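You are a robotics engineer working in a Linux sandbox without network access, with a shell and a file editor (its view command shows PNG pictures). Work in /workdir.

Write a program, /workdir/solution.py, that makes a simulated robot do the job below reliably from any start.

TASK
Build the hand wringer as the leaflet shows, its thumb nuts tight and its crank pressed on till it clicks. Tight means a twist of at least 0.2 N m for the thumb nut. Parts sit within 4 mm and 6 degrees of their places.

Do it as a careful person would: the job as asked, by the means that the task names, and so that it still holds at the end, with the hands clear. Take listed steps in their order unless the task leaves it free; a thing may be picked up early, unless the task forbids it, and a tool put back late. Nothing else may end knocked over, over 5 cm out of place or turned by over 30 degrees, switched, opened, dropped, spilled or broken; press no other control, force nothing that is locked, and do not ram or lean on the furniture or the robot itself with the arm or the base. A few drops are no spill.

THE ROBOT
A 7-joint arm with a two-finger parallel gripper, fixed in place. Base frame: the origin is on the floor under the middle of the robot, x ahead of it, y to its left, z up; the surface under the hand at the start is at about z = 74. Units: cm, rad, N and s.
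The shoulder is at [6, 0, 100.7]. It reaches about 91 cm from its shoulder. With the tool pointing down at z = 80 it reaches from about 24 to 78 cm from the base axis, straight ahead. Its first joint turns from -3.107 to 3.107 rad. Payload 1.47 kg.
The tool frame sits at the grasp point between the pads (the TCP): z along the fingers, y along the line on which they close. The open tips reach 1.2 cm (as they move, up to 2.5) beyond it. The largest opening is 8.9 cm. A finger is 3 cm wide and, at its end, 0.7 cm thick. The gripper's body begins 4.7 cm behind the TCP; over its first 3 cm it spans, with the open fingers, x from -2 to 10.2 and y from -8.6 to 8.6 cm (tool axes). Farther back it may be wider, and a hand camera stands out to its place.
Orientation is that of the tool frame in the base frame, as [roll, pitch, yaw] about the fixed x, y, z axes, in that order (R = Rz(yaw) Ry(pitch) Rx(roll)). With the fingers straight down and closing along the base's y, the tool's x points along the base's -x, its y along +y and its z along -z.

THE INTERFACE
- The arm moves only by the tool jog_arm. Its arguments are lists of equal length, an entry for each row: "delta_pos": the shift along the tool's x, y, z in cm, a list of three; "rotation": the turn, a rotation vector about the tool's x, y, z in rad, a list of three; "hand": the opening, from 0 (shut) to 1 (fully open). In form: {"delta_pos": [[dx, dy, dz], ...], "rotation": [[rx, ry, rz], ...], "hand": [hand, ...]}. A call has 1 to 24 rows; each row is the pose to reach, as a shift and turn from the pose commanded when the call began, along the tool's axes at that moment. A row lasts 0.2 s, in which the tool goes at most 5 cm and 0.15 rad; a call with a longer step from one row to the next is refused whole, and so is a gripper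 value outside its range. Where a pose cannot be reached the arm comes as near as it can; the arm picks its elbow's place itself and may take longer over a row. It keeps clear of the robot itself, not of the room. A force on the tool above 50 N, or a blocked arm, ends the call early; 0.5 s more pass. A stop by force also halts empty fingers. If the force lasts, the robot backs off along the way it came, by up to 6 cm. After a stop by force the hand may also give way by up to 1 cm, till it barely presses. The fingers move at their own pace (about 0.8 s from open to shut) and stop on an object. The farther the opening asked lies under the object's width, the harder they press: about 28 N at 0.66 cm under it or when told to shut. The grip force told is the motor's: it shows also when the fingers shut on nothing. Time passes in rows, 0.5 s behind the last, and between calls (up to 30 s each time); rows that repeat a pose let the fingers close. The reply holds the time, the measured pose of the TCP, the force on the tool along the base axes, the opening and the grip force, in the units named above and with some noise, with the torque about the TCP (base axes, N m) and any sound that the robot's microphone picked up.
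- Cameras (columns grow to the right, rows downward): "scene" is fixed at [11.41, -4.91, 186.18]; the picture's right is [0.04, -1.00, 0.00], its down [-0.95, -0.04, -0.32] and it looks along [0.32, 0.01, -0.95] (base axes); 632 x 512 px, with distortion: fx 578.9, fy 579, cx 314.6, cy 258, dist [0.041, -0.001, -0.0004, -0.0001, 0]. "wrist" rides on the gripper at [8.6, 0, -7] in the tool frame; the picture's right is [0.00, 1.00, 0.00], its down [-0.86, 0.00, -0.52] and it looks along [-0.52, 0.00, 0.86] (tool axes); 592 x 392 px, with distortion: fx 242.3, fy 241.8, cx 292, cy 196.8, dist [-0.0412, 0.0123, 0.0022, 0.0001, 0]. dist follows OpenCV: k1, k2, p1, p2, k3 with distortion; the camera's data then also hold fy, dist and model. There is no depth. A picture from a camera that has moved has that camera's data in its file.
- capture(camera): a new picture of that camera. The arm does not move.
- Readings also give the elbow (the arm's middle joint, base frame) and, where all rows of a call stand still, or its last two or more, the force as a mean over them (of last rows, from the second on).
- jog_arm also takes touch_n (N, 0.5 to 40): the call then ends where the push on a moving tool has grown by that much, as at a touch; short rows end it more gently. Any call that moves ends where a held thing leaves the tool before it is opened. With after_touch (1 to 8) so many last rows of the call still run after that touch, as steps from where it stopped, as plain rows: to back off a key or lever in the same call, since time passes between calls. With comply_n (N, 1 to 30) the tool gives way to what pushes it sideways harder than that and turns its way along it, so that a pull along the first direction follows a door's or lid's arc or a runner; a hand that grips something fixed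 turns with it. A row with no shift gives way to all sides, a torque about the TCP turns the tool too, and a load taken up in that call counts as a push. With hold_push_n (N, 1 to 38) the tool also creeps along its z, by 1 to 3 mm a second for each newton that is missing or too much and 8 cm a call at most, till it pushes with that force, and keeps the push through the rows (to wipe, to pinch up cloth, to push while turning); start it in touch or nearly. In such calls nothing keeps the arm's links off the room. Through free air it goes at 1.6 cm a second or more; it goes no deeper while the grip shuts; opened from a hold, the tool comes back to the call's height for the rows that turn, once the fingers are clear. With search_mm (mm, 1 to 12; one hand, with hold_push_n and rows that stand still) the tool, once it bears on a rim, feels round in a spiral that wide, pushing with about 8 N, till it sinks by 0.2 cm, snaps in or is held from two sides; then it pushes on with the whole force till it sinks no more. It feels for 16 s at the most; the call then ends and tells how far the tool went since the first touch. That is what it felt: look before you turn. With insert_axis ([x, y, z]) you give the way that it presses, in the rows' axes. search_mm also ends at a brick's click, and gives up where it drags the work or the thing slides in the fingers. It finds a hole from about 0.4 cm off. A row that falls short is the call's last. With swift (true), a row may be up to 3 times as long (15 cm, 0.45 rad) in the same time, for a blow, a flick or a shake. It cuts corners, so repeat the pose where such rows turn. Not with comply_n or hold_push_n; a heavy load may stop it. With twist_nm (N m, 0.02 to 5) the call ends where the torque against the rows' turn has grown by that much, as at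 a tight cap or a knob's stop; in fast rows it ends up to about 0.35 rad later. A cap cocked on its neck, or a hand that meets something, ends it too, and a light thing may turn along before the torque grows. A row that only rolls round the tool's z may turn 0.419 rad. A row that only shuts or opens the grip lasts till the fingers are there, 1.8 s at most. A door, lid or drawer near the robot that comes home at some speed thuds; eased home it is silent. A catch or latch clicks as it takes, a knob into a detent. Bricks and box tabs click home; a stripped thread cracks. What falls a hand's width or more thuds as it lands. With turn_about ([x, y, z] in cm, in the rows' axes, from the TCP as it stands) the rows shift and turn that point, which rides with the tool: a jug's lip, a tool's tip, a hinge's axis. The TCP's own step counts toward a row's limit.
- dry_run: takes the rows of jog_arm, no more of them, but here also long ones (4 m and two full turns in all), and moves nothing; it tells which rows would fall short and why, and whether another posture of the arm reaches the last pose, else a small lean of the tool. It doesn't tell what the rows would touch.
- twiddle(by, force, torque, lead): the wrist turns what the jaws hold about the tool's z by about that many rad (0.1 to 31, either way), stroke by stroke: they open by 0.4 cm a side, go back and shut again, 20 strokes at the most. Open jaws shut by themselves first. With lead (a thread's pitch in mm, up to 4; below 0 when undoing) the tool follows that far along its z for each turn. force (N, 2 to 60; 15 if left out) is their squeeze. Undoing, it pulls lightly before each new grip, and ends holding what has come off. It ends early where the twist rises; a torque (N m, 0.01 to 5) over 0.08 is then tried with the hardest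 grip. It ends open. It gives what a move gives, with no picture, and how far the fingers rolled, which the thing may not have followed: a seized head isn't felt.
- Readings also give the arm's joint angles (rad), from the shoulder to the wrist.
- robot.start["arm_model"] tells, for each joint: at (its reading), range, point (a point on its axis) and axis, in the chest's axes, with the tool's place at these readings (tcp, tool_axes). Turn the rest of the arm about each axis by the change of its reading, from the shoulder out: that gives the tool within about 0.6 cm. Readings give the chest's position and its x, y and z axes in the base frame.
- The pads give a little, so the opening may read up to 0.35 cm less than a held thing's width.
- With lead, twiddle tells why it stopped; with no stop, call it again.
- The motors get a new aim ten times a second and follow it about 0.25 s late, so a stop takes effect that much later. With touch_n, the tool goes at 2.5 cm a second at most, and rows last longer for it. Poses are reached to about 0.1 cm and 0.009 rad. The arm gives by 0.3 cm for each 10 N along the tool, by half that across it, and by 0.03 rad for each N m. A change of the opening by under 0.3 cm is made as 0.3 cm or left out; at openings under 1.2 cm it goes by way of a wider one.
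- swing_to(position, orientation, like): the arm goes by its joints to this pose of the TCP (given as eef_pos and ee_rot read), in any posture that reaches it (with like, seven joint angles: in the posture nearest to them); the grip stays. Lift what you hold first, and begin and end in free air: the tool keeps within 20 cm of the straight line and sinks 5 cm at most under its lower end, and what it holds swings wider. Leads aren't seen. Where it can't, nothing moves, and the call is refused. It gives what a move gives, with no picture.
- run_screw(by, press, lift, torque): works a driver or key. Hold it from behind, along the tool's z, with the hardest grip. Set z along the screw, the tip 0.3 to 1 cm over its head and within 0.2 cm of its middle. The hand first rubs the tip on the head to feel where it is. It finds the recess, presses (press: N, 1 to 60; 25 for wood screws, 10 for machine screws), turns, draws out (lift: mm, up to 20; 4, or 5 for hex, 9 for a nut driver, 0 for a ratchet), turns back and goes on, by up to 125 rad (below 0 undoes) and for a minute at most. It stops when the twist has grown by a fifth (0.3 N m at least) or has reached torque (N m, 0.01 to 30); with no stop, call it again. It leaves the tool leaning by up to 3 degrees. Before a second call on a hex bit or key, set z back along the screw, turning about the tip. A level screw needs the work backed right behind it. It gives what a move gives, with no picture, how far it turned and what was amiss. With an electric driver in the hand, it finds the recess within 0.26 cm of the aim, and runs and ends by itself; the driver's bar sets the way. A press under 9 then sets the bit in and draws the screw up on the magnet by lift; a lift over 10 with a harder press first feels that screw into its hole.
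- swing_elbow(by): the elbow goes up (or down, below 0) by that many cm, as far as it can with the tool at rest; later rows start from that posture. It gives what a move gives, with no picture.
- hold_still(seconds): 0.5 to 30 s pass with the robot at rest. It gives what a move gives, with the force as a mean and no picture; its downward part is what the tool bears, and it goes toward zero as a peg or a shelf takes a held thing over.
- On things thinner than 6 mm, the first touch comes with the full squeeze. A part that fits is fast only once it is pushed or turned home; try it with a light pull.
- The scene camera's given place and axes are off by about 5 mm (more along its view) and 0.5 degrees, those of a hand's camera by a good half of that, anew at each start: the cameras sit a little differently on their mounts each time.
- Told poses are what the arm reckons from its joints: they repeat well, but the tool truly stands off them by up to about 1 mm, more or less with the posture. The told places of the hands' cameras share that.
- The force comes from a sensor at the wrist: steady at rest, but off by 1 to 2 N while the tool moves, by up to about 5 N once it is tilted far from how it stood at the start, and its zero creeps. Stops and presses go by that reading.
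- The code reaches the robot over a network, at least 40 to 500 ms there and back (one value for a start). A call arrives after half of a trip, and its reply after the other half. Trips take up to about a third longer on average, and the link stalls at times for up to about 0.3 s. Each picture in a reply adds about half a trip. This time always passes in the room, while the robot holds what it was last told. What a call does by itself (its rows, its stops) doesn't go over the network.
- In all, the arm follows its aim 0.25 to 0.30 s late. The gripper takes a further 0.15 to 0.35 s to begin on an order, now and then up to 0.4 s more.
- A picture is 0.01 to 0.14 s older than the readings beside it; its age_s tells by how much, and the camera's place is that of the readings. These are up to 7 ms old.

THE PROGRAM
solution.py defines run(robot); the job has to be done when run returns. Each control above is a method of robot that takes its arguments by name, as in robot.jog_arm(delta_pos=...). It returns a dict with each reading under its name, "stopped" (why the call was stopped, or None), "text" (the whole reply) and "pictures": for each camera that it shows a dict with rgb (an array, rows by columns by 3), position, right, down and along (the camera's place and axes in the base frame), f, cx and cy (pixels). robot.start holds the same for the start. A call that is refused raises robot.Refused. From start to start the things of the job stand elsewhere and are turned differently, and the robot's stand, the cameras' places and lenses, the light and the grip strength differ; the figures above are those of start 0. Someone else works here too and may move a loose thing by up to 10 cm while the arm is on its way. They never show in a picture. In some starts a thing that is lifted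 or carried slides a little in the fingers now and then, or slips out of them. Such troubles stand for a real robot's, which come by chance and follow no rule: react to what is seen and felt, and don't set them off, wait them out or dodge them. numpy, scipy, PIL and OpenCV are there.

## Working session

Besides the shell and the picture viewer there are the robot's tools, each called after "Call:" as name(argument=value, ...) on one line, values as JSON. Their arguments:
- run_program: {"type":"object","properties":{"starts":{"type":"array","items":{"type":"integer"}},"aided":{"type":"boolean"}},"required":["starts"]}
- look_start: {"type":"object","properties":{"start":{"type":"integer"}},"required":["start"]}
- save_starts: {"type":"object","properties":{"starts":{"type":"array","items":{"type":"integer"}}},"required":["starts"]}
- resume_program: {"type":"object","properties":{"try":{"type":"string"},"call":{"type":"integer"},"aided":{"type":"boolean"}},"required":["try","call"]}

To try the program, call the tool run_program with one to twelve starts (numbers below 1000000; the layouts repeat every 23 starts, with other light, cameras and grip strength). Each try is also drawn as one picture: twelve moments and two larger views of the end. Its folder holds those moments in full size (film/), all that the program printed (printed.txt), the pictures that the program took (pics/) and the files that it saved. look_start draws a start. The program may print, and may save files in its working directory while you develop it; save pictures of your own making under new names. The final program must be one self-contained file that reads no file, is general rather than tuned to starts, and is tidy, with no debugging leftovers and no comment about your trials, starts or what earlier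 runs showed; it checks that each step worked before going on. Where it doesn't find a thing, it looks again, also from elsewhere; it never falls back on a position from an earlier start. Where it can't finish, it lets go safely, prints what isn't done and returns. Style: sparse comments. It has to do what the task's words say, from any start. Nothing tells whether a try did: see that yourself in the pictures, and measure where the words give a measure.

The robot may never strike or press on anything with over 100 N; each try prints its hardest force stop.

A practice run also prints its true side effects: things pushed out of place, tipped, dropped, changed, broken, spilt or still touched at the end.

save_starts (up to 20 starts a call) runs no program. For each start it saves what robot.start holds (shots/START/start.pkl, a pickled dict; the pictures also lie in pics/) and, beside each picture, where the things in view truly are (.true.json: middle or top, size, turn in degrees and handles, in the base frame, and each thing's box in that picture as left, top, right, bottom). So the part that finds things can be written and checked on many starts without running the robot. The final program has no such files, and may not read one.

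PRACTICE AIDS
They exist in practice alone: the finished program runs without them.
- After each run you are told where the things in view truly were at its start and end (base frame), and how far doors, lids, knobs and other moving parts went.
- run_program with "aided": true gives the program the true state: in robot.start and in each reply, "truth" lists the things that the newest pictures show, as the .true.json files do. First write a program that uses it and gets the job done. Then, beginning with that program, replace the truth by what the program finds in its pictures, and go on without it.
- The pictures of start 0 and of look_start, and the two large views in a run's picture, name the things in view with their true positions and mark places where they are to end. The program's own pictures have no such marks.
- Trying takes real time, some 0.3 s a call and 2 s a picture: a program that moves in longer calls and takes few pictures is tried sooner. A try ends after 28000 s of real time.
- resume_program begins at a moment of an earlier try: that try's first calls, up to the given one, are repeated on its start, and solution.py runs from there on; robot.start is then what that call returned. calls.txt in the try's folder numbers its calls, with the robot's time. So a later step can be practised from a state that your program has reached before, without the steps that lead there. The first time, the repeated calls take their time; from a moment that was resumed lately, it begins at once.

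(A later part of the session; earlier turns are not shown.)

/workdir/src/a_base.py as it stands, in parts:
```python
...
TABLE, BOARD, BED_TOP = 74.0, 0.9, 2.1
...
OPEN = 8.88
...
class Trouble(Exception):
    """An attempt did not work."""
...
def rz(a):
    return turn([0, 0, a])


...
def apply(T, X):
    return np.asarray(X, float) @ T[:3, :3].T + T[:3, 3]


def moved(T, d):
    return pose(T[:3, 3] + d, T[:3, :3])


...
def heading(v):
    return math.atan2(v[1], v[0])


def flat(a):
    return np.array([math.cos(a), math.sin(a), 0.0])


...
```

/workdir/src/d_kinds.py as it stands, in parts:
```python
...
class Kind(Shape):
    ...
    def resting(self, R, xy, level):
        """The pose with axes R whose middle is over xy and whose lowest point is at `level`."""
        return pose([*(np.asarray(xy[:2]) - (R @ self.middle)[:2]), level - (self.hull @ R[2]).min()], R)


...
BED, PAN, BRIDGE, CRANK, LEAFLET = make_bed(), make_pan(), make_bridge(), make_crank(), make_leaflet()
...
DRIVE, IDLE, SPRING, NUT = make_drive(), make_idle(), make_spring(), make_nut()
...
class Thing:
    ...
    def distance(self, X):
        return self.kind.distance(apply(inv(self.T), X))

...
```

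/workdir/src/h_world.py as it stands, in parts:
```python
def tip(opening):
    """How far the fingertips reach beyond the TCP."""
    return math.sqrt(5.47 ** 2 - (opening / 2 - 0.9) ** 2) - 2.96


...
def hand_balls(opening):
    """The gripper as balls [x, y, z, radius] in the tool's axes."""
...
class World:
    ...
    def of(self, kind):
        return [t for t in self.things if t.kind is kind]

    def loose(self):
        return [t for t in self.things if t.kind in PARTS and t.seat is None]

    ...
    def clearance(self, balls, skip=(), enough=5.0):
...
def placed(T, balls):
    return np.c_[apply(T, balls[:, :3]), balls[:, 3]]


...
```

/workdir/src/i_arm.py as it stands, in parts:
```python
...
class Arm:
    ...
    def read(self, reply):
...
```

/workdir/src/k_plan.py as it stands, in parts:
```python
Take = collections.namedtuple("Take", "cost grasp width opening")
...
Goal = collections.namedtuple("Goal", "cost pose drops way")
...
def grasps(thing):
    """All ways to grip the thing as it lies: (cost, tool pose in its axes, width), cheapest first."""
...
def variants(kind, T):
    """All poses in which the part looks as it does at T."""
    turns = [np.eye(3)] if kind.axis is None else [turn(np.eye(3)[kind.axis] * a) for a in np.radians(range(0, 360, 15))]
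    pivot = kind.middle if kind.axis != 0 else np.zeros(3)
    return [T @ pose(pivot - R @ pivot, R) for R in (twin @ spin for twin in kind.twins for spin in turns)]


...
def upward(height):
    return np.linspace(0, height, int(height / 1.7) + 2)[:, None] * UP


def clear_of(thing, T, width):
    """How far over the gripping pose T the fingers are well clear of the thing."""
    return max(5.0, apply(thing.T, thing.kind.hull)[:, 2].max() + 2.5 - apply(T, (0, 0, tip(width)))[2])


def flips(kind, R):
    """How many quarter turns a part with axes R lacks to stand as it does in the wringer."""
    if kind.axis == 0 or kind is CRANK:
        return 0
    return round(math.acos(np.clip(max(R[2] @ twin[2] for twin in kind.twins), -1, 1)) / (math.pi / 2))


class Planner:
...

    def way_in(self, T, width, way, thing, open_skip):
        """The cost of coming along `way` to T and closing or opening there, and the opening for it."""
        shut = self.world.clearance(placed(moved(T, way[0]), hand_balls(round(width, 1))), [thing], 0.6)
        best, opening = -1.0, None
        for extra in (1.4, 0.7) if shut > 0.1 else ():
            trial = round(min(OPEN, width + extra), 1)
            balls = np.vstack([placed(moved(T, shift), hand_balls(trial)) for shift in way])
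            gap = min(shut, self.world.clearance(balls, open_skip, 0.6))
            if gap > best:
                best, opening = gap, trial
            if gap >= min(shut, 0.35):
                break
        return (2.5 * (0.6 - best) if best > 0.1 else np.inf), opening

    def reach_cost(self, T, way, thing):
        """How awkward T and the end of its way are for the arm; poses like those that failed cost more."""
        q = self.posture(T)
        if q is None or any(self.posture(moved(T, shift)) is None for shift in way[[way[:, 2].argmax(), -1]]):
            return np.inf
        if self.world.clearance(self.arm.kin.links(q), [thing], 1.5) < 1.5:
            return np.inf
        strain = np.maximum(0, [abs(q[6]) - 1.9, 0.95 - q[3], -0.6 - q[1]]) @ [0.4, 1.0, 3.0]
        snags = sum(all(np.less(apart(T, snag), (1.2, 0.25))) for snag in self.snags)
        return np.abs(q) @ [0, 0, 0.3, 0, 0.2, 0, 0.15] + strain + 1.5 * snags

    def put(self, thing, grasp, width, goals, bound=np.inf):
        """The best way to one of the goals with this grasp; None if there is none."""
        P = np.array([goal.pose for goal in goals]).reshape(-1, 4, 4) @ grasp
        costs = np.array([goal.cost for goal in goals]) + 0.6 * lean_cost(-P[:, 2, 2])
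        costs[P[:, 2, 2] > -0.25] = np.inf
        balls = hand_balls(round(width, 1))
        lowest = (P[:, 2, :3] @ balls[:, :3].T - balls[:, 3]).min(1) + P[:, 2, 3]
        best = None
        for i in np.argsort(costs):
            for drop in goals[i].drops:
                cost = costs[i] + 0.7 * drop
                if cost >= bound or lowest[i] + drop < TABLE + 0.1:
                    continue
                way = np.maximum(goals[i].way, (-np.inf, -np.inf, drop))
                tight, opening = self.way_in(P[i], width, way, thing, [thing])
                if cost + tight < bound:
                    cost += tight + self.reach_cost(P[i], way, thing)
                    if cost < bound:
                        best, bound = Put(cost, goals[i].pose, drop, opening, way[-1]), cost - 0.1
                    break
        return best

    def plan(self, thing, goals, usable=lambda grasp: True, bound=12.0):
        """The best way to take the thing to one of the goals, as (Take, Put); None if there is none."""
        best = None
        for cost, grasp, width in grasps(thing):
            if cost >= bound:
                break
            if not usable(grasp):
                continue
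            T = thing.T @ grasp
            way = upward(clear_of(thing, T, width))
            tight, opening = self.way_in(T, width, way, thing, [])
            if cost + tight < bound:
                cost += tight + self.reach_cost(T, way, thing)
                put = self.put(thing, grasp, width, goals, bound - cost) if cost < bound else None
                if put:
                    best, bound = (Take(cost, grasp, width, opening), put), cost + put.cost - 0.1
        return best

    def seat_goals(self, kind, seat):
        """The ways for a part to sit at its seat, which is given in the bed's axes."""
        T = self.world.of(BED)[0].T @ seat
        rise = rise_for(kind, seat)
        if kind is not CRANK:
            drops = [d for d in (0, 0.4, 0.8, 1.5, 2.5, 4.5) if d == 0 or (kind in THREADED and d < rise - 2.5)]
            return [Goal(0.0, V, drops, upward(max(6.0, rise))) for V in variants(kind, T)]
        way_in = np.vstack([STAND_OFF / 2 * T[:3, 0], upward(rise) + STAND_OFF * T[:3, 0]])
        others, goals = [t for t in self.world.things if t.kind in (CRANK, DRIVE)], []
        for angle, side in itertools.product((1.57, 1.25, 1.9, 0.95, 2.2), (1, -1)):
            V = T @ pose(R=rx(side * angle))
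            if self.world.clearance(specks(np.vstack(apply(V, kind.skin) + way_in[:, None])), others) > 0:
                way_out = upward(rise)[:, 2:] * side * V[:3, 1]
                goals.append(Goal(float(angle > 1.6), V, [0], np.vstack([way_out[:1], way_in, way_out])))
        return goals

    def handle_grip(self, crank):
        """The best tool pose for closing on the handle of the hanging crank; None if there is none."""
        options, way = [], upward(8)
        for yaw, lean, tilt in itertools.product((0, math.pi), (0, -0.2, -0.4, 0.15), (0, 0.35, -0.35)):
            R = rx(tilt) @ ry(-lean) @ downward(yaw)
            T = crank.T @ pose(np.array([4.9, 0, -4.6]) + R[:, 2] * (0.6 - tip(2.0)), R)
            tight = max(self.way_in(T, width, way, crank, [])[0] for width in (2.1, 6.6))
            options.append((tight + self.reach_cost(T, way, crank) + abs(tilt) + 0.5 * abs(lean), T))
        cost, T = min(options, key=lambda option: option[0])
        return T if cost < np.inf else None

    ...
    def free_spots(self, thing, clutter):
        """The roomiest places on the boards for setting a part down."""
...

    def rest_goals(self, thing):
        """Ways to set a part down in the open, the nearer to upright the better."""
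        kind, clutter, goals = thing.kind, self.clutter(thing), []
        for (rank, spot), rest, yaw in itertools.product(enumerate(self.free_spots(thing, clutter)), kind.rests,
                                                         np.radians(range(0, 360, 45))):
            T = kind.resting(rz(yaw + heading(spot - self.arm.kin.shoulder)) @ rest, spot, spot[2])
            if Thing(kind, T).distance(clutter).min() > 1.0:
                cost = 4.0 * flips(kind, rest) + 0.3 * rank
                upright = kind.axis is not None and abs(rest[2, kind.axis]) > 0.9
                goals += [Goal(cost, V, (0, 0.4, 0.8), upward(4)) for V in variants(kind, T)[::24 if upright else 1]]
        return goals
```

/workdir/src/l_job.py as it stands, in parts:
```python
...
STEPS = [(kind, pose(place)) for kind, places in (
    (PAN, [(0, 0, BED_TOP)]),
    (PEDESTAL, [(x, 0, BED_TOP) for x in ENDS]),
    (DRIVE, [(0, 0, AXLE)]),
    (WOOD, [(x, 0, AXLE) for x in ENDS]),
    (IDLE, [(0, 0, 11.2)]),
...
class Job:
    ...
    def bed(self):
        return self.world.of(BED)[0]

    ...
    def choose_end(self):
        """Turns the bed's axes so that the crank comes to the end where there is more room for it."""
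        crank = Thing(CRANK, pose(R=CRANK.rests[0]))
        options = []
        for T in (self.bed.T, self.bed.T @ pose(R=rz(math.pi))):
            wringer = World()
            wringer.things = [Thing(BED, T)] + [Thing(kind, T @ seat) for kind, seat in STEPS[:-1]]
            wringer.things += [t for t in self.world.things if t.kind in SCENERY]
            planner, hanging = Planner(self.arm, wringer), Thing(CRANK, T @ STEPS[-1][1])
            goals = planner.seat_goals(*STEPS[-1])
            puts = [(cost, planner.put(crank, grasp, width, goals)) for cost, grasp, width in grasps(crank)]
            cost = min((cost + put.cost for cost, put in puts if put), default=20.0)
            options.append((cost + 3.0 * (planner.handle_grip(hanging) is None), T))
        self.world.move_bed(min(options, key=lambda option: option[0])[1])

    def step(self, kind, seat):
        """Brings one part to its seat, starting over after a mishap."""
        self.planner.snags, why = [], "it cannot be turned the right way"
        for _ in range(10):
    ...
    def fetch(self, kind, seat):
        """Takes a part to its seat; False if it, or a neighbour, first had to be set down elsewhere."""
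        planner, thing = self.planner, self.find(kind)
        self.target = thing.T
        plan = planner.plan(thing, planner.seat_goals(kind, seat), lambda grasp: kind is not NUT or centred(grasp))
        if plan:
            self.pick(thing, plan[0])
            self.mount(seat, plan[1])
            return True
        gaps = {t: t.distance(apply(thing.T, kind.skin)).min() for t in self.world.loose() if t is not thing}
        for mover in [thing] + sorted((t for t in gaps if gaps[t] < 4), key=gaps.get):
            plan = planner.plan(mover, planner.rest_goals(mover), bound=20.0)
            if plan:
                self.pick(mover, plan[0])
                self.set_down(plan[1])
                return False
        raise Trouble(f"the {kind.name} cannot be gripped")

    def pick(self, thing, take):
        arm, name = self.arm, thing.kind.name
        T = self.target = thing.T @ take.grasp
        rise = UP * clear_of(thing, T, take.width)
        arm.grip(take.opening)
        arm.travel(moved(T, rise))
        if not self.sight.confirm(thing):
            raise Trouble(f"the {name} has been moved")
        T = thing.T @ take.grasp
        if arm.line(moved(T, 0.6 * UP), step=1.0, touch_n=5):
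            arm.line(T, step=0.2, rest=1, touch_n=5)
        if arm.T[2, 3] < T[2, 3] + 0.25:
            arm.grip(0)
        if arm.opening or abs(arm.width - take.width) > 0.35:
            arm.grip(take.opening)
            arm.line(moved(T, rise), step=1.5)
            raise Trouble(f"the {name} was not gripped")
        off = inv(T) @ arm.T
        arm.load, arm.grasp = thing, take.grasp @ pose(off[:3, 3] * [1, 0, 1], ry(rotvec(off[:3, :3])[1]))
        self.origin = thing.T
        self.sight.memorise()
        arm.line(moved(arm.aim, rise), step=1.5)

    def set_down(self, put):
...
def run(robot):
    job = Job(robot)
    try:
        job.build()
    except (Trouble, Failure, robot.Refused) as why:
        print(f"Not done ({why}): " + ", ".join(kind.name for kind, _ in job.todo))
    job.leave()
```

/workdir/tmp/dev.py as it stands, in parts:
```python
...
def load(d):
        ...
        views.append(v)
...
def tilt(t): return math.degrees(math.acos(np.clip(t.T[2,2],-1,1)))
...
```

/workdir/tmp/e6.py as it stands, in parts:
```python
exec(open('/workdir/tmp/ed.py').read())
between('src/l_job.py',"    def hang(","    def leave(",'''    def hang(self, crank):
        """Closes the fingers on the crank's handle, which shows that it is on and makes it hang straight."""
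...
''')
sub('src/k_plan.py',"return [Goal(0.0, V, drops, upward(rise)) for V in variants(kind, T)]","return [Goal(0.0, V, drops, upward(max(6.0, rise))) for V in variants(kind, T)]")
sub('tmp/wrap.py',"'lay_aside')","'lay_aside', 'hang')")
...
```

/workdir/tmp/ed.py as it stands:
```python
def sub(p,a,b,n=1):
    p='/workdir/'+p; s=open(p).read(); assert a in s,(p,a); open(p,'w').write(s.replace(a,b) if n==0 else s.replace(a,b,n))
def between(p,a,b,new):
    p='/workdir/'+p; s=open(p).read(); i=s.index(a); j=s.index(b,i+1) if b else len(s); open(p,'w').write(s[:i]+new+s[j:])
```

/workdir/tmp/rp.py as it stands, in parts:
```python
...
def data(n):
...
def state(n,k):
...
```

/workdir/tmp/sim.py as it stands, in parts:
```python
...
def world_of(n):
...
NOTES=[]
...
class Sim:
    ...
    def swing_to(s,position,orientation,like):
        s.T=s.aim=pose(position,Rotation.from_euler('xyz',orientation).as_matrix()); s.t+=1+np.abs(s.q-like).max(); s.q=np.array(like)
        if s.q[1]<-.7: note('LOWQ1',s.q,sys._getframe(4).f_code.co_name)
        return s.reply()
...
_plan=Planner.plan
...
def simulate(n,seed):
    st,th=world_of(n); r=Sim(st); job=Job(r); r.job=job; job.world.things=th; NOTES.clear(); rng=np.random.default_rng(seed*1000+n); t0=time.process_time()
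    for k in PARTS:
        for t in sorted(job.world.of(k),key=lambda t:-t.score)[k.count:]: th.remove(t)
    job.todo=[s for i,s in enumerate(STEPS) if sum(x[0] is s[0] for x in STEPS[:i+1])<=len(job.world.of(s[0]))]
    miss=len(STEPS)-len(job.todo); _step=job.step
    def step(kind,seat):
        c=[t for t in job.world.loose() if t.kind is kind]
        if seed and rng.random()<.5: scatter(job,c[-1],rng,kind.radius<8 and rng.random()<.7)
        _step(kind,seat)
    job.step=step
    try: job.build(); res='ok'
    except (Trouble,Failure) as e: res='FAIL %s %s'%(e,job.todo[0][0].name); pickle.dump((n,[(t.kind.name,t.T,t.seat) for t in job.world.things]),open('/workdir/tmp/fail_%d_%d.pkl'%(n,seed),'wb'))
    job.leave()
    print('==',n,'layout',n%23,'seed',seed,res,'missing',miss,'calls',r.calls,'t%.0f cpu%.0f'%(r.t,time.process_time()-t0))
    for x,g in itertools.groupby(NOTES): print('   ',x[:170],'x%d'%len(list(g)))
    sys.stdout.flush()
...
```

```bash
cd /workdir && export OMP_NUM_THREADS=1 OPENBLAS_NUM_THREADS=1; (timeout 570 python3 tmp/sim.py 0 253 254 255 257 258 259 109 233 > tmp/s1.txt 2>&1 &  timeout 570 python3 tmp/sim.py 0 260 261 262 264 265 268 113 240 > tmp/s2.txt 2>&1; wait); cat tmp/s1.txt tmp/s2.txt | cut -c1-150 | head -120
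```

```text
== 253 layout 0 seed 0 FAIL the drip pan cannot be gripped drip pan missing 0 calls 30 t72 cpu10
    plan drip pan flips 0 [47. 35. 76.] None 0s x2
    plan idle roller flips 0 [47. 28. 77.] None 1s x1
    plan bridge flips 0 [47. 43. 76.] None 1s x1
    !! the drip pan cannot be gripped ['fetch', 'step', 'step'] x1
    plan drip pan flips 0 [47. 35. 76.] None 0s x2
    plan idle roller flips 0 [47. 28. 77.] None 0s x1
    plan bridge flips 0 [47. 43. 76.] None 0s x1
    !! the drip pan cannot be gripped ['fetch', 'step', 'step'] x1
    plan drip pan flips 0 [47. 35. 76.] None 0s x2
    plan idle roller flips 0 [47. 28. 77.] None 0s x1
    plan bridge flips 0 [47. 43. 76.] None 0s x1
    !! the drip pan cannot be gripped ['fetch', 'step', 'step'] x1
    plan drip pan flips 0 [47. 35. 76.] None 0s x2
    plan idle roller flips 0 [47. 28. 77.] None 0s x1
    plan bridge flips 0 [47. 43. 76.] None 0s x1
    !! the drip pan cannot be gripped ['fetch', 'step', 'step'] x1
    plan drip pan flips 0 [47. 35. 76.] None 0s x2
    plan idle roller flips 0 [47. 28. 77.] None 0s x1
    plan bridge flips 0 [47. 43. 76.] None 0s x1
    !! the drip pan cannot be gripped ['fetch', 'step', 'step'] x1
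    plan drip pan flips 0 [47. 35. 76.] None 0s x2
    plan idle roller flips 0 [47. 28. 77.] None 0s x1
    plan bridge flips 0 [47. 43. 76.] None 0s x1
    !! the drip pan cannot be gripped ['fetch', 'step', 'step'] x1
    plan drip pan flips 0 [47. 35. 76.] None 0s x2
    plan idle roller flips 0 [47. 28. 77.] None 0s x1
    plan bridge flips 0 [47. 43. 76.] None 0s x1
    !! the drip pan cannot be gripped ['fetch', 'step', 'step'] x1
    plan drip pan flips 0 [47. 35. 76.] None 0s x2
    plan idle roller flips 0 [47. 28. 77.] None 0s x1
    plan bridge flips 0 [47. 43. 76.] None 0s x1
    !! the drip pan cannot be gripped ['fetch', 'step', 'step'] x1
    plan drip pan flips 0 [47. 35. 76.] None 0s x2
    plan idle roller flips 0 [47. 28. 77.] None 0s x1
    plan bridge flips 0 [47. 43. 76.] None 0s x1
    !! the drip pan cannot be gripped ['fetch', 'step', 'step'] x1
    plan drip pan flips 0 [47. 35. 76.] None 0s x2
    plan idle roller flips 0 [47. 28. 77.] None 0s x1
    plan bridge flips 0 [47. 43. 76.] None 0s x1
    !! the drip pan cannot be gripped ['fetch', 'step', 'step'] x1
== 254 layout 1 seed 0 FAIL the pressure block cannot be gripped pressure block missing 0 calls 178 t321 cpu52
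    plan pedestal block flips 0 [54. 10. 78.] 1.2+0.4 8s x1
    plan pressure block flips 0 [77. 18. 76.] None 4s x1
    plan pressure block flips 0 [77. 18. 76.] None 1s x1
    set down spring flips 0 drop 0 0.0 x1
    plan pressure block flips 0 [77. 18. 76.] None 1s x2
    !! the pressure block cannot be gripped ['fetch', 'step', 'step'] x1
    plan pressure block flips 0 [77. 18. 76.] None 1s x2
    !! the pressure block cannot be gripped ['fetch', 'step', 'step'] x1
    plan pressure block flips 0 [77. 18. 76.] None 1s x2
    !! the pressure block cannot be gripped ['fetch', 'step', 'step'] x1
    plan pressure block flips 0 [77. 18. 76.] None 1s x2
    !! the pressure block cannot be gripped ['fetch', 'step', 'step'] x1
    plan pressure block flips 0 [77. 18. 76.] None 1s x2
    !! the pressure block cannot be gripped ['fetch', 'step', 'step'] x1
    plan pressure block flips 0 [77. 18. 76.] None 1s x2
    !! the pressure block cannot be gripped ['fetch', 'step', 'step'] x1
    plan pressure block flips 0 [77. 18. 76.] None 1s x2
    !! the pressure block cannot be gripped ['fetch', 'step', 'step'] x1
    plan pressure block flips 0 [77. 18. 76.] None 1s x2
    !! the pressure block cannot be gripped ['fetch', 'step', 'step'] x1
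    plan pressure block flips 0 [77. 18. 76.] None 1s x2
    !! the pressure block cannot be gripped ['fetch', 'step', 'step'] x1
== 255 layout 2 seed 0 ok missing 0 calls 356 t1155 cpu93
    plan pedestal block flips 0 [54.  3. 77.] 1.0+1.1 13s x1
    plan spring flips 0 [59. 17. 76.] 0.7+0.7 17s x1
    plan spring flips 1 [47. 25. 75.] 2.8+3.5 4s x1
    plan spring flips 0 [62. -2. 75.] 0.7+0.7 12s x1
    plan spring flips 0 [66. 13. 76.] 1.0+0.6 9s x1
== 257 layout 4 seed 0 ok missing 0 calls 338 t1151 cpu130
    plan spring flips 0 [65. 28. 76.] 0.8+0.8 24s x1
    plan spring flips 0 [65. 19. 76.] 0.7+0.8 25s x1
    plan spring flips 0 [48. 25. 76.] 0.8+0.8 28s x1
    plan spring flips 0 [31. 20. 75.] 0.9+1.0 12s x1
== 258 layout 5 seed 0 ok missing 0 calls 359 t1171 cpu103
    plan pedestal block flips 0 [52.  8. 77.] 1.1+0.3 7s x1
    plan pedestal block flips 0 [61.  3. 77.] 1.1+0.3 11s x1
    plan spring flips 0 [56.  1. 75.] 1.2+0.6 14s x1
    plan spring flips 0 [71. 18. 76.] 1.3+0.6 11s x1
    plan spring flips 0 [74. 13. 76.] 1.0+0.6 10s x1
    plan spring flips 0 [80. 20. 76.] 1.0+0.8 18s x1
    plan crank flips 0 [76. 26. 76.] None 0s x1
    set down crank flips 0 drop 0.4 0.4 x1
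== 259 layout 6 seed 0 ok missing 0 calls 354 t1173 cpu132
    plan pedestal block flips 0 [61.  3. 77.] 1.1+0.5 13s x1
    plan pedestal block flips 0 [75.  4. 76.] 1.5+0.5 10s x1
    plan spring flips 0 [54. 26. 75.] 0.9+0.8 19s x1
    plan spring flips 0 [67. 19. 76.] 0.9+0.9 13s x1
    plan spring flips 0 [77. 12. 76.] 0.9+0.9 22s x1
    plan spring flips 0 [70. 17. 76.] 1.1+0.8 20s x1
    plan crank flips 0 [76. 26. 76.] None 0s x1
    set down crank flips 0 drop 0.4 0.4 x1
    LOWQ1 [ 1.11 -0.72 -0.27  2.68 -0.27  0.98 -2.75] line_up x1
    LOWQ1 [ 0.88 -0.84  0.04  2.9  -0.12  0.7   0.35] get_to x1
== 260 layout 7 seed 0 FAIL it cannot be turned the right way thumb nut missing 0 calls 462 t1200 cpu103
    plan pedestal block flips 0 [57. 13. 77.] 1.2+0.9 7s x1
    plan spring flips 0 [62. 32. 76.] 1.3+0.6 12s x1
    plan spring flips 0 [66. 26. 76.] 0.8+0.6 7s x1
    plan spring flips 0 [78. 27. 76.] 1.0+0.8 19s x1
    plan thumb nut flips 2 [75. 20. 75.] None 1s x1
    plan thumb nut flips 2 [75. 20. 75.] 3.2+7.8 3s x1
    set down thumb nut flips 1 drop 0.8 7.8 x1
    plan thumb nut flips 1 [50. 23. 76.] None 0s x1
    set down thumb nut flips 1 drop 0 4.0 x1
    plan thumb nut flips 1 [50. 23. 76.] None 0s x1
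    set down thumb nut flips 1 drop 0 4.0 x1
    plan thumb nut flips 1 [50. 23. 76.] None 0s x1
    set down thumb nut flips 1 drop 0 4.0 x1
    plan thumb nut flips 1 [50. 23. 76.] None 0s x1
    set down thumb nut flips 1 drop 0 4.0 x1
    plan thumb nut flips 1 [50. 23. 76.] None 0s x1
    set down thumb nut flips 1 drop 0 4.0 x1
    plan thumb nut flips 1 [50. 23. 76.] None 0s x1
    set down thumb nut flips 1 drop 0 4.0 x1
    plan thumb nut flips 1 [50. 23. 76.] None 0s x1
    set down thumb nut flips 1 drop 0 4.0 x1
    plan thumb nut flips 1 [50. 23. 76.] None 0s x1
    set down thumb nut flips 1 drop 0 4.0 x1
    plan thumb nut flips 1 [50. 23. 76.] None 0s x1
```

```bash
cd /workdir && grep -h "^==" tmp/s1.txt tmp/s2.txt; cat > tmp/why.py <<'EOF'
import sys; a=sys.argv[1:]; sys.argv=['x','-']
exec(open('/workdir/tmp/sim.py').read())
def failed(n,seed):
    n,th=pickle.load(open('/workdir/tmp/fail_%s_%s.pkl'%(n,seed),'rb')); st,_=world_of(n); r=Sim(st); job=Job(r); r.job=job
    for name,T,seat in th: t=Thing(KN[name],T); t.seat=seat; job.world.things.append(t)
    return job
def blocker(w,balls,skip=()):
    c=[(round(float((t.distance(balls[:,:3])-balls[:,3]).min()-t.kind.berth),2),t.kind.name[:8]) for t in w.things if t not in skip]+[(round(float((balls[:,2]-balls[:,3]).min()-TABLE),2),'table')]
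    return min(c)
def why(job,t,most=14):
    P=job.planner; print(t.kind.name,t.middle,'tilt %.0f'%tilt(t),'r%.0f'%np.linalg.norm((t.middle-job.arm.kin.shoulder)[:2]),[(o.kind.name[:6],round(float(o.distance(apply(t.T,t.kind.skin)).min()),1)) for o in job.world.things if o is not t and o.distance(apply(t.T,t.kind.skin)).min()<4])
    rows=[]
    for cost,g,wd in grasps(t):
        T=t.T@g; way=upward(clear_of(t,T,wd)); balls=np.vstack([placed(moved(T,s),hand_balls(round(min(OPEN,wd+.7),1))) for s in way])
        b=min(blocker(job.world,balls),blocker(job.world,placed(T,hand_balls(round(wd,1))),[t])); rc=P.reach_cost(T,way,t)
        rows.append((rc==np.inf,-b[0],'%.1f w%.1f lean %.0f %s'%(cost,wd,math.degrees(math.acos(-T[2,2])),apply(g,(0,0,tip(wd))).round(1)),b,'reach %.1f'%rc))
    print(len(rows),'grasps',sum(not r[0] for r in rows),'reachable')
    for r in sorted(rows)[:most]: print('   ',*r[2:])
if a and a[0]!='-':
    job=failed(a[0],a[1])
    for t in job.world.loose():
        if t.kind.name.startswith(a[2]): why(job,t,int(a[3]) if len(a)>3 else 6)
EOF
export OMP_NUM_THREADS=1 OPENBLAS_NUM_THREADS=1; python3 tmp/why.py 253 0 drip; python3 tmp/why.py 254 0 pressure; grep -A3 "STEP drip" runs/021_start253/log.txt | head -3;  grep "look\|plan" runs/021_start253/log.txt | head -4; grep "look .*pressure\|plan" runs/021_start254/log.txt | sed -n 8,16p
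```

```text
== 253 layout 0 seed 0 FAIL the drip pan cannot be gripped drip pan missing 0 calls 30 t72 cpu10
== 254 layout 1 seed 0 FAIL the pressure block cannot be gripped pressure block missing 0 calls 178 t321 cpu52
== 255 layout 2 seed 0 ok missing 0 calls 356 t1155 cpu93
== 257 layout 4 seed 0 ok missing 0 calls 338 t1151 cpu130
== 258 layout 5 seed 0 ok missing 0 calls 359 t1171 cpu103
== 259 layout 6 seed 0 ok missing 0 calls 354 t1173 cpu132
== 260 layout 7 seed 0 FAIL it cannot be turned the right way thumb nut missing 0 calls 462 t1200 cpu103
== 261 layout 8 seed 0 ok missing 0 calls 379 t1209 cpu137
== 262 layout 9 seed 0 ok missing 0 calls 338 t1141 cpu108
== 264 layout 11 seed 0 ok missing 0 calls 356 t1162 cpu165
== 265 layout 12 seed 0 FAIL the drip pan cannot be gripped drip pan missing 0 calls 30 t49 cpu12
drip pan [46.81 34.59 75.69] tilt 0 r54 [('roller', 0.1), ('bridge', 1.7), ('idle r', 1.2)]
52 grasps 46 reachable
    1.7 w5.6 lean 37 [1.2 0.  1.6] (-0.26, 'idle rol') reach 0.7
    1.3 w5.6 lean 30 [-1.3  0.   1.4] (-0.27, 'idle rol') reach 0.8
    1.3 w5.6 lean 30 [1.3 0.  1.4] (-0.27, 'idle rol') reach 0.5
    1.7 w5.6 lean 37 [-1.2  0.   1.6] (-0.27, 'idle rol') reach 0.8
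    1.9 w5.6 lean 45 [-1.1  0.   1.8] (-0.27, 'idle rol') reach 0.8
    1.9 w5.6 lean 45 [1.1 0.  1.8] (-0.27, 'idle rol') reach 0.9
pressure block [77.15 17.53 75.87] tilt 0 r73 [('parts ', 0.1)]
1162 grasps 240 reachable
    1.7 w8.2 lean 12 [0.7 0.  1.1] (-0.06, 'parts bo') reach 0.0
    1.7 w8.2 lean 12 [0.7 0.  1.1] (-0.06, 'parts bo') reach 1.0
    1.6 w8.2 lean 12 [0.7 0.  1. ] (-0.16, 'parts bo') reach 0.0
    1.6 w8.2 lean 12 [0.7 0.  1. ] (-0.16, 'parts bo') reach 1.0
    2.2 w8.2 lean 37 [0.6 0.  1.4] (-0.17, 'parts bo') reach 0.1
    2.2 w8.2 lean 37 [0.6 0.  1.4] (-0.17, 'parts bo') reach 0.8
STEP drip pan [0.  0.  2.1] call 18
 look at drip pan [46.81 34.59 75.69] yaw 1.5 tilt 0.0 s0.53 terr [ 0.01 -0.11 -0.01] tilt 0.0
  .19 swing    t46 [46.85, 34.85, 90.13] F [-0.1, -0.2, 0.2] [0.03, -0.02, 0.01] w 8.87  
plan NONE cpu0
plan 1.6+0.2 w6.7/8.1/8.1 l12/12 p[ 2.1 -0.5 -2.3] drop 0.0 cpu0
 look at drip pan [46.81 34.59 75.69] yaw 1.5 tilt 0.0 s0.53 terr [ 0.01 -0.11 -0.01] tilt 0.0
 look drip pan [46.78 34.69 75.67] yaw 1.5 tilt 0.0 s0.54 terr [-0.02 -0.01 -0.03] tilt 0.0 cpu2
 plan 0.7+0.0 w2.2/3.6/3.6 l0/-0 p[0.  0.  3.3] drop 0.0 cpu1
 plan 0.3+0.2 w4.0/5.4/5.4 l-0/0 p[ 1.5 -0.  -1. ] drop 0.0 cpu0
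 look at pressure block [61.72 17.49 76.85] yaw 46.9 tilt 0.1 s0.59 terr [ 0.02 -0.01  0.15] tilt 0.0
 look pressure block [61.76 17.49 76.92] yaw 46.8 tilt 0.1 s0.66 terr [ 0.06 -0.01  0.22] tilt 0.0 cpu2
 plan 0.5+0.4 w2.1/3.5/3.5 l12/12 p[0.  0.  2.3] drop 0.4 cpu1
 look at pressure block [77.15 17.53 75.87] yaw 8.0 tilt 0.0 s0.42 terr [ 0.55 -0.07 -0.43] tilt 7.0
 look pressure block [76.77 17.53 76.1 ] yaw 11.2 tilt 3.9 s0.41 terr [ 0.17 -0.07 -0.2 ] tilt 7.0 cpu2
 plan 2.4+0.4 w8.2/8.9/8.9 l-9/-12 p[0. 0. 1.] drop 0.0 cpu5
 plan 1.0+1.1 w1.5/2.9/2.9 l-12/-12 p[0.9 0.5 0.9] drop 0.0 cpu22
```

```bash
cd /workdir && grep -A22 "STEP drip" runs/021_start253/log.txt | cut -c1-190 | head -26; export OMP_NUM_THREADS=1 OPENBLAS_NUM_THREADS=1; python3 tmp/why.py 265 0 drip 3;  grep -A14 "STEP drip" runs/021_start265/log.txt | grep "plan\|look\|TOUCH" | cut -c1-190; cat > tmp/t43.py <<'EOF'
import sys; sys.argv=['x','-']
exec(open('/workdir/tmp/why.py').read())
for n in (253,265):
    s=[s for s in data(n)['snaps'] if s['by']=='confirm'][0]; j=state(n,s['n']); why(j,j.world.of(PAN)[0],3)
    for t in j.world.things:
        if t.kind in (PAN,IDLE,DRIVE,BRIDGE): print('  ',t.kind.name,t.middle,[x['centre'] for x in s['truth'] if NAMES.get(x['name']) is t.kind])
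EOF
python3 tmp/t43.py
```

```text
STEP drip pan [0.  0.  2.1] call 18
 look at drip pan [46.81 34.59 75.69] yaw 1.5 tilt 0.0 s0.53 terr [ 0.01 -0.11 -0.01] tilt 0.0
  .19 swing    t46 [46.85, 34.85, 90.13] F [-0.1, -0.2, 0.2] [0.03, -0.02, 0.01] w 8.87  
  snap #10 cpu0
  .21 swing    t49 [47.0, 34.57, 90.15] F [-0.2, -0.2, 0.3] [0.03, -0.02, 0.0] w 8.87  
  snap #11 cpu0
 look drip pan [46.78 34.69 75.67] yaw 1.5 tilt 0.0 s0.54 terr [-0.02 -0.01 -0.03] tilt 0.0 cpu2
 plan 3.1+2.1 w5.6/6.3/7.0 l-30/-30 p[1.3 0.  1.4] drop 0.0 cpu0
 > pick
  .23 jog_a 3 [0. 0. 0.]  t53 [47.0, 34.58, 90.14] F [-0.19, -0.22, 0.17] [0.01, -0.03, 0.0] w 6.28  
  .24 jog_a 4 [-0.63 -0.1   6.88]  t55 [46.96, 34.66, 83.24] F [-0.4, -0.8, 0.0] [0.11, -0.05, 0.07] w 6.28  
   snap #12 cpu0
  confirm True seen True s0.55 d[ 0.03  0.01 -0.03] a[ 0.21  0.41 -0.16] terr [ 0.01 -0.   -0.06] tilt 0.0 cpu0
  .26 jog_a 5 [-2.18  0.    3.86] {'touch_n': 5} t58 [47.03, 34.7, 78.77] F [-0.3, -0.6, -0.1] [0.09, -0.03, 0.05] w 6.28  
  .27 jog_a 4 [-0.3   0.    0.52] {'touch_n': 5} t59 [47.02, 34.69, 78.15] F [-0.6, -0.9, -0.1] [0.13, -0.09, 0.06] w 6.28  
  .28 jog_a 3 [0. 0. 0.]  t61 [47.02, 34.69, 78.18] F [-0.56, -0.82, 0.2] [0.16, -0.18, 0.06] w 5.6  
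   snap #13 cpu0
  memorise d[ 0.08 -0.01  0.02] a[-0.04 -0.37  0.06] terr [ 0.08  0.01 -0.07] tilt 0.0 cpu0
  .30 jog_a 4 [ 2.47 -0.02 -4.35]  t63 [46.95, 34.68, 83.16] F [-0.5, -0.8, -0.6] [0.12, -0.07, 0.07] w 5.6  
 > mount
  .31 jog_a 6 [  7.4   -0.06 -13.05]  t65 [46.99, 34.69, 98.25] F [-0.6, -0.7, -0.8] [0.12, -0.1, 0.05] w 5.6  
  .32 swing    t67 [47.42, -1.55, 98.21] F [-0.5, -0.8, 0.6] [0.18, -0.01, 0.06] w 5.6  
  .33 jog_a 1 [-1.48  0.    2.55]  t68 [47.52, -1.47, 95.28] F [-0.9, -0.9, 0.4] [0.18, -0.07, 0.08] w 5.6  
drip pan [13.31 74.65 75.68] tilt 0 r75 [('roller', 0.1), ('bridge', 1.7), ('idle r', 1.6)]
52 grasps 24 reachable
    1.7 w5.6 lean 37 [1.2 0.  1.6] (0.09, 'idle rol') reach 0.4
    1.3 w5.6 lean 30 [1.3 0.  1.4] (0.08, 'idle rol') reach 0.3
    1.9 w5.6 lean 45 [1.1 0.  1.8] (0.08, 'idle rol') reach 0.5
 look at drip pan [13.31 74.65 75.68] yaw 47.5 tilt 0.0 s0.46 terr [-0.09 -0.05 -0.02] tilt 0.0
 look drip pan [13.37 74.75 75.65] yaw 47.2 tilt 0.0 s0.70 terr [-0.03  0.05 -0.05] tilt 0.0 cpu2
 plan 1.7+0.4 w5.6/6.3/7.0 l-12/-12 p[0.  0.  0.7] drop 0.0 cpu1
drip pan [46.78 34.69 75.67] tilt 0 r54 [('roller', 0.1), ('bridge', 1.7), ('idle r', 1.7)]
52 grasps 45 reachable
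    1.3 w5.6 lean 30 [-1.3  0.   1.4] (0.12, 'idle rol') reach 0.8
    1.3 w5.6 lean 30 [1.3 0.  1.4] (0.12, 'idle rol') reach 0.5
    1.7 w5.6 lean 37 [-1.2  0.   1.6] (0.12, 'idle rol') reach 0.8
   drive roller [47.24 21.1  76.87] [[47.3, 21.2, 76.9]]
   bridge [46.59 42.69 76.2 ] [[46.6, 42.7, 76.2]]
   drip pan [46.78 34.69 75.67] [[46.8, 34.7, 75.7]]
   idle roller [46.9  28.18 76.94] [[47.0, 28.1, 76.9]]
drip pan [13.37 74.75 75.65] tilt 0 r75 [('roller', 0.1), ('bridge', 1.7), ('idle r', 1.8)]
52 grasps 23 reachable
    1.7 w5.6 lean 37 [1.2 0.  1.6] (0.18, 'idle rol') reach 0.4
    1.9 w5.6 lean 45 [1.1 0.  1.8] (0.18, 'idle rol') reach 0.5
    1.3 w5.6 lean 30 [1.3 0.  1.4] (0.17, 'idle rol') reach 0.3
   drive roller [23.27 65.54 76.91] [[23.5, 65.6, 76.9]]
   bridge [ 7.46 80.21 76.23] [[7.5, 80.2, 76.2]]
   drip pan [13.37 74.75 75.65] [[13.4, 74.7, 75.7]]
   idle roller [18.16 70.27 76.88] [[18.2, 70.2, 76.9]]
```

```bash
cd /workdir && cat > tmp/e7.py <<'EOF'
exec(open('/workdir/tmp/ed.py').read())
between('src/k_plan.py',"    def way_in(","    def reach_cost(",'''    def way_in(self, T, width, way, thing, taking):
        """The cost of coming along `way` to T and closing or opening there, and the opening for it."""
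        least = -0.3 if taking else 0.1
        shut = self.world.clearance(placed(moved(T, way[0]), hand_balls(round(width, 1))), [thing], 0.6)
        best, opening = -1.0, None
        for extra in (1.4, 0.7, 0.5) if shut > least else ():
            trial = round(min(OPEN, width + extra), 1)
            balls = np.vstack([placed(moved(T, shift), hand_balls(trial)) for shift in way])
            gap = min(shut, self.world.clearance(balls, [] if taking else [thing], 0.6))
            if gap > best + 0.02:
                best, opening = gap, trial
            if gap >= min(shut, extra / 2 - 0.1, 0.35):
                break
        squeeze = 10 * max(0.0, 0.12 - best) * (1 + len(self.snags))
        return (2.5 * (0.6 - best) + squeeze if best > least else np.inf), opening

''')
sub('src/k_plan.py',"way, thing, [thing])","way, thing, False)")
sub('src/k_plan.py',"way, thing, [])","way, thing, True)")
sub('src/k_plan.py',"way, crank, [])","way, crank, True)")
between('src/l_job.py',"        for mover in [thing]","    def pick(",'''        options = []
        for mover in [thing] + sorted((t for t in gaps if gaps[t] < 4), key=gaps.get):
            plan = planner.plan(mover, planner.rest_goals(mover), bound=20.0)
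            if plan:
                options.append((plan[0].cost + 4 * (mover is not thing and mover.kind.radius > 8), mover, *plan))
                if options[-1][0] < 5:
                    break
        if not options:
            raise Trouble(f"the {kind.name} cannot be gripped")
        _, mover, take, put = min(options, key=lambda option: option[0])
        self.pick(mover, take)
        self.set_down(put)
        return False

''')
EOF
python3 tmp/e7.py; cat > tmp/t44.py <<'EOF'
import sys; sys.argv=['x','-']
exec(open('/workdir/tmp/why.py').read())
t=Thing(NUT,NUT.resting(NUT.rests[1],(0,0),TABLE))
for cost,g,wd in grasps(t):
    T=t.T@g; lean=math.degrees(math.acos(-T[2,2])); up=math.degrees(math.acos(-g[2,2]))
    if up>70 or g[1,1]<0: continue
    b=hand_balls(2.6); low=lambda T:(apply(T,b[:,:3])[:,2]-b[:,3]).min()
    print('%.1f lean %.0f -> %.0f cam %.1f'%(cost,lean,up,T[2,0]),apply(g,(0,0,tip(wd))).round(2),'take clear %.2f put clear %.2f'%(low(T)-TABLE,low(g)))
EOF
export OMP_NUM_THREADS=1 OPENBLAS_NUM_THREADS=1; python3 tmp/t44.py | head -50
```

```text
0.8 lean 21 -> 69 cam 0.4 [0.42 0.   0.84] take clear 0.32 put clear -6.02
1.0 lean 21 -> 69 cam 0.4 [0.24 0.   0.37] take clear 0.50 put clear -6.48
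1.0 lean 21 -> 69 cam 0.4 [0.49 0.   1.31] take clear 0.25 put clear -5.55
1.1 lean 21 -> 69 cam 0.4 [ 0.06  0.   -0.09] take clear 0.68 put clear -6.95
1.1 lean 30 -> 60 cam 0.5 [0.28 0.   0.78] take clear 0.25 put clear -3.98
1.3 lean 30 -> 60 cam 0.5 [0.14 0.   0.34] take clear 0.39 put clear -4.41
1.3 lean 30 -> 60 cam 0.5 [-0.11  0.   -0.09] take clear 0.64 put clear -4.85
1.3 lean 21 -> 69 cam 0.4 [0.49 0.   1.77] take clear 0.25 put clear -5.08
1.4 lean 37 -> 53 cam 0.6 [0.13 0.   0.73] take clear 0.25 put clear -2.34
1.5 lean 37 -> 53 cam 0.6 [0.06 0.   0.33] take clear 0.32 put clear -2.74
1.5 lean 37 -> 53 cam 0.6 [-0.24  0.   -0.07] take clear 0.62 put clear -3.14
1.5 lean 30 -> 60 cam 0.5 [0.28 0.   1.21] take clear 0.25 put clear -3.55
1.6 lean 21 -> 69 cam 0.4 [0. 0. 1.] take clear 0.74 put clear -5.86
1.8 lean 45 -> 45 cam 0.7 [-0.39  0.   -0.03] take clear 0.61 put clear -1.15
1.9 lean 21 -> 69 cam 0.4 [0.36 0.   1.93] take clear 0.38 put clear -4.92
1.9 lean 45 -> 45 cam 0.7 [-0.04  0.    0.33] take clear 0.25 put clear -0.80
2.0 lean 45 -> 45 cam 0.7 [-0.03  0.    0.68] take clear 0.25 put clear -0.44
2.1 lean 21 -> 69 cam 0.4 [-0.36  0.    0.07] take clear 1.10 put clear -6.79
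2.1 lean 21 -> 69 cam 0.4 [0.18 0.   1.47] take clear 0.56 put clear -5.39
2.1 lean 21 -> 69 cam 0.4 [-0.18  0.    0.53] take clear 0.92 put clear -6.32
2.2 lean 37 -> 53 cam 0.6 [0.13 0.   1.13] take clear 0.25 put clear -1.94
2.2 lean 30 -> 60 cam 0.5 [0. 0. 1.] take clear 0.53 put clear -3.76
2.2 lean 37 -> 53 cam 0.6 [-0.3  0.   0.6] take clear 0.68 put clear -2.47
2.2 lean 37 -> 53 cam 0.6 [0. 0. 1.] take clear 0.38 put clear -2.07
2.4 lean 30 -> 60 cam 0.5 [0.25 0.   1.43] take clear 0.28 put clear -3.32
2.4 lean 30 -> 60 cam 0.5 [-0.25  0.    0.57] take clear 0.78 put clear -4.19
2.5 lean 45 -> 45 cam 0.7 [-0.35  0.    0.65] take clear 0.57 put clear -0.48
2.6 lean 37 -> 53 cam 0.6 [-0.6  0.   0.2] take clear 0.98 put clear -2.87
2.6 lean 60 -> 30 cam 0.9 [-0.64  0.    0.11] take clear 0.62 put clear -0.64
2.6 lean 60 -> 30 cam 0.9 [-0.27  0.    0.36] take clear 0.25 put clear -0.39
2.6 lean 30 -> 60 cam 0.5 [-0.5   0.    0.13] take clear 1.03 put clear -4.62
2.6 lean 30 -> 60 cam 0.5 [0.28 0.   1.64] take clear 0.25 put clear -3.12
2.7 lean 45 -> 45 cam 0.7 [-0.71  0.    0.29] take clear 0.93 put clear -0.83
2.8 lean 60 -> 30 cam 0.9 [-0.27  0.    0.61] take clear 0.25 put clear -0.14
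3.0 lean 45 -> 45 cam 0.7 [-0.03  0.    1.  ] take clear 0.25 put clear -0.13
3.2 lean 45 -> 45 cam 0.7 [-0.03  0.    1.04] take clear 0.25 put clear -0.09
3.3 lean 60 -> 30 cam 0.9 [-0.43  0.    0.75] take clear 0.41 put clear 0.00
3.3 lean 60 -> 30 cam 0.9 [-0.27  0.    0.86] take clear 0.25 put clear 0.11
3.3 lean 37 -> 53 cam 0.6 [0.13 0.   1.4 ] take clear 0.25 put clear -1.67
3.6 lean 60 -> 30 cam 0.9 [-0.87  0.    0.5 ] take clear 0.85 put clear -0.25
3.8 lean 60 -> 30 cam 0.9 [-0.27  0.    1.  ] take clear 0.25 put clear 0.25
```

```bash
cd /workdir && cat > tmp/e8.py <<'EOF'
exec(open('/workdir/tmp/ed.py').read())
between('src/k_plan.py',"    def rest_goals(",None,'''    def rest_goals(self, thing):
        """Ways to set a part down in the open: upright, or else lying with its top towards the robot."""
        kind, clutter, goals = thing.kind, self.clutter(thing), []
        for (rank, spot), rest, yaw in itertools.product(enumerate(self.free_spots(thing, clutter)), kind.rests,
                                                         np.radians(range(0, 360, 45))):
            out = heading(spot - self.arm.kin.shoulder)
            T = kind.resting(rz(out + yaw) @ rest, spot, spot[2])
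            if Thing(kind, T).distance(clutter).min() > 1.0:
                away = 1 + min(flat(out) @ T[:3, :3] @ twin[:, 2] for twin in kind.twins)
                cost = 0.3 * rank + (0.0, 3.0 + 2 * away, 9.0)[flips(kind, rest)]
                upright = kind.axis is not None and abs(rest[2, kind.axis]) > 0.9
                goals += [Goal(cost, V, (0, 0.4, 0.8), upward(4)) for V in variants(kind, T)[::24 if upright else 1]]
        return goals
''')
sub('src/l_job.py','''        self.set_down(put)
        return False
''','''        self.set_down(put)
        planner.snags.append(self.target)
        return False
''')
EOF
python3 tmp/e8.py; cat > tmp/t45.py <<'EOF'
import sys; sys.argv=['x','-']
exec(open('/workdir/tmp/sim.py').read())
import cProfile,pstats
st,th=world_of(257); r=Sim(st); job=Job(r); r.job=job; job.world.things=th
for k,s in STEPS[:9]:
    t=[t for t in job.world.loose() if t.kind is k][0]; t.seat=s; t.T=job.bed.T@s
t=job.world.of(SPRING)[0]; P=job.planner
cProfile.run('p=_plan(P,t,P.seat_goals(*STEPS[9]))','/tmp/prof'); pstats.Stats('/tmp/prof').sort_stats('cumtime').print_stats(14)
EOF
export OMP_NUM_THREADS=1 OPENBLAS_NUM_THREADS=1; python3 tmp/t45.py | cut -c1-130 | tail -22
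```

```text
         21991599 function calls (21991578 primitive calls) in 36.083 seconds

   Ordered by: cumulative time
   List reduced from 177 to 14 due to restriction <14>

   ncalls  tottime  percall  cumtime  percall filename:lineno(function)
        1    0.000    0.000   36.083   36.083 {built-in method builtins.exec}
        1    0.000    0.000   36.083   36.083 <string>:1(<module>)
        1    0.018    0.018   36.081   36.081 /workdir/src/k_plan.py:155(plan)
    13542    0.198    0.000   22.755    0.002 /workdir/src/k_plan.py:106(way_in)
    22922    5.395    0.000   21.240    0.001 /workdir/src/h_world.py:143(clearance)
      399    0.129    0.000   20.535    0.051 /workdir/src/k_plan.py:133(put)
     1139    0.033    0.000   12.475    0.011 /workdir/src/k_plan.py:122(reach_cost)
     3107    0.027    0.000   11.729    0.004 /workdir/src/k_plan.py:100(posture)
      720    0.016    0.000   11.694    0.016 /workdir/src/b_kin.py:54(solve)
     1476    1.937    0.001   11.668    0.008 /workdir/src/b_kin.py:31(descend)
  1551844    5.574    0.000    5.574    0.000 {method 'reduce' of 'numpy.ufunc' objects}
     1045    0.003    0.000    5.045    0.005 {built-in method builtins.any}
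     2965    0.009    0.000    5.042    0.002 /workdir/src/k_plan.py:125(<genexpr>)
    41823    2.623    0.000    5.002    0.000 /workdir/src/b_kin.py:15(forward)
```

```bash
cd /workdir && cat > tmp/e9.py <<'EOF'
exec(open('/workdir/tmp/ed.py').read())
between('src/k_plan.py',"        best = None\n        for cost, grasp, width in grasps","    def seat_goals(",'''        best = None
        for cost, grasp, width in grasps(thing):
            if cost >= bound:
                break
            if not usable(grasp):
                continue
            T = thing.T @ grasp
            way = upward(clear_of(thing, T, width))
            tight, opening = self.way_in(T, width, way, thing, True)
            cost += tight + (self.reach_cost(T, way, thing) if cost + tight < bound else 0.0)
            put = self.put(thing, grasp, width, goals, bound - cost) if cost < bound else None
            if put:
                best, bound = (Take(cost, grasp, width, opening), put), cost + put.cost - 0.1
            elif best:
                # The longer the search goes on, the more another plan has to gain.
                bound -= 0.008 if cost < bound else 0.002
        return best

''')
EOF
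python3 tmp/e9.py; sed -i 's/dt>6 or/dt>12 or/' tmp/sim.py; python3 - <<'EOF'
s=open('/workdir/tmp/sim.py').read()
s=s.replace("for x,g in itertools.groupby(NOTES): print('   ',x[:170],'x%d'%len(list(g)))","for x,c in collections.Counter(NOTES).items(): print('   ',x[:150],'x%d'%c if c>1 else '')")
s=s.replace("if s.q[1]<-.7:","if s.q[1]<-.85:")
open('/workdir/tmp/sim.py','w').write(s)
EOF
export OMP_NUM_THREADS=1 OPENBLAS_NUM_THREADS=1; (timeout 570 python3 tmp/sim.py 0 253 254 109 233 259 258 255 257  > tmp/s1.txt 2>&1 &  timeout 570 python3 tmp/sim.py 0 260 265 268 113 240 261 262 264  > tmp/s2.txt 2>&1; wait); cat tmp/s1.txt tmp/s2.txt | cut -c1-150 | head -120
```

```text
== 253 layout 0 seed 0 ok missing 0 calls 345 t1145 cpu65
    plan drip pan flips 0 [47. 35. 76.] 6.1+0.1 0s 
== 254 layout 1 seed 0 ok missing 0 calls 348 t1153 cpu66
    plan pressure block flips 0 [77. 18. 76.] 5.2+0.3 5s 
== 109 layout 17 seed 0 ok missing 0 calls 352 t1168 cpu67
    plan spring flips 1 [21. 24. 75.] 2.8+2.9 6s 
    plan spring flips 1 [24. 21. 75.] 2.4+3.2 7s 
    LOWQ1 [ 0.54 -0.86  0.21  2.74  0.24  1.07  2.75] get_to 
== 233 layout 3 seed 0 ok missing 0 calls 370 t1184 cpu59
    plan thumb nut flips 0 [ 46. -11.  75.] None 1s 
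    set down thumb nut flips 0 drop 0.4 0.7 
== 259 layout 6 seed 0 ok missing 0 calls 355 t1177 cpu77
    plan crank flips 0 [76. 26. 76.] None 0s 
    set down crank flips 0 drop 0.4 0.4 
== 258 layout 5 seed 0 ok missing 0 calls 360 t1170 cpu66
    plan crank flips 0 [76. 26. 76.] None 0s 
    set down crank flips 0 drop 0.4 0.4 
== 255 layout 2 seed 0 ok missing 0 calls 357 t1158 cpu61
    plan spring flips 1 [47. 25. 75.] 2.6+3.9 5s 
== 257 layout 4 seed 0 ok missing 0 calls 337 t1151 cpu59
== 260 layout 7 seed 0 FAIL it cannot be turned the right way thumb nut missing 0 calls 461 t1196 cpu89
    plan thumb nut flips 2 [75. 20. 75.] None 0s 
    plan thumb nut flips 2 [75. 20. 75.] 3.3+7.0 13s 
    set down thumb nut flips 1 drop 0 7.0 
    plan thumb nut flips 1 [50. 23. 76.] None 0s x6
    set down thumb nut flips 1 drop 0 3.0 
    set down thumb nut flips 1 drop 0 3.1 x2
    set down thumb nut flips 1 drop 0.4 3.3 x2
    set down thumb nut flips 1 drop 0 3.3 
    plan thumb nut flips 1 [57. 17. 76.] None 0s x3
    set down thumb nut flips 1 drop 0 3.4 x2
    plan thumb nut flips 1 [57. 17. 76.] 2.0+3.5 2s 
    set down thumb nut flips 1 drop 0.4 3.5 
== 265 layout 12 seed 0 FAIL it cannot be turned the right way thumb nut missing 0 calls 394 t684 cpu101
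    plan thumb nut flips 0 [65. 35. 76.] None 5s 
    set down thumb nut flips 0 drop 0 0.2 x6
    plan thumb nut flips 0 [42. 28. 75.] None 3s 
    plan thumb nut flips 0 [70. 31. 76.] None 3s 
    set down thumb nut flips 0 drop 0 0.1 x3
    plan thumb nut flips 0 [76. 26. 76.] None 1s 
    set down thumb nut flips 0 drop 0 0.4 
    plan thumb nut flips 0 [52. 21. 75.] None 3s 
    plan thumb nut flips 0 [61. 13. 76.] None 3s 
    plan thumb nut flips 0 [52. 30. 75.] None 3s 
    plan thumb nut flips 0 [61. 21. 75.] None 3s 
    plan thumb nut flips 0 [52. 21. 75.] None 2s 
    plan thumb nut flips 0 [61. 13. 76.] None 2s 
== 268 layout 15 seed 0 ok missing 0 calls 341 t1149 cpu65
== 113 layout 21 seed 0 ok missing 1 calls 332 t1006 cpu56
    plan crank flips 0 [72. 30. 76.] None 0s 
    set down crank flips 0 drop 0.4 0.3 
== 240 layout 10 seed 0 ok missing 0 calls 353 t1155 cpu54
== 261 layout 8 seed 0 FAIL it cannot be turned the right way thumb nut missing 0 calls 455 t1192 cpu91
    plan thumb nut flips 2 [ 36. -10.  75.] None 1s 
    plan thumb nut flips 2 [ 36. -10.  75.] 3.5+4.5 8s 
    set down thumb nut flips 1 drop 0.4 4.5 
    plan thumb nut flips 1 [ 40. -34.  76.] None 0s x6
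    set down thumb nut flips 1 drop 0 3.0 
    set down thumb nut flips 1 drop 0 3.1 x2
    set down thumb nut flips 1 drop 0.4 3.3 x2
    set down thumb nut flips 1 drop 0 3.3 
    plan thumb nut flips 1 [ 43. -25.  76.] None 0s x3
    set down thumb nut flips 1 drop 0 3.4 x2
    plan thumb nut flips 1 [ 43. -25.  76.] 2.0+3.5 2s 
    set down thumb nut flips 1 drop 0.4 3.5 
== 262 layout 9 seed 0 ok missing 0 calls 338 t1144 cpu60
```

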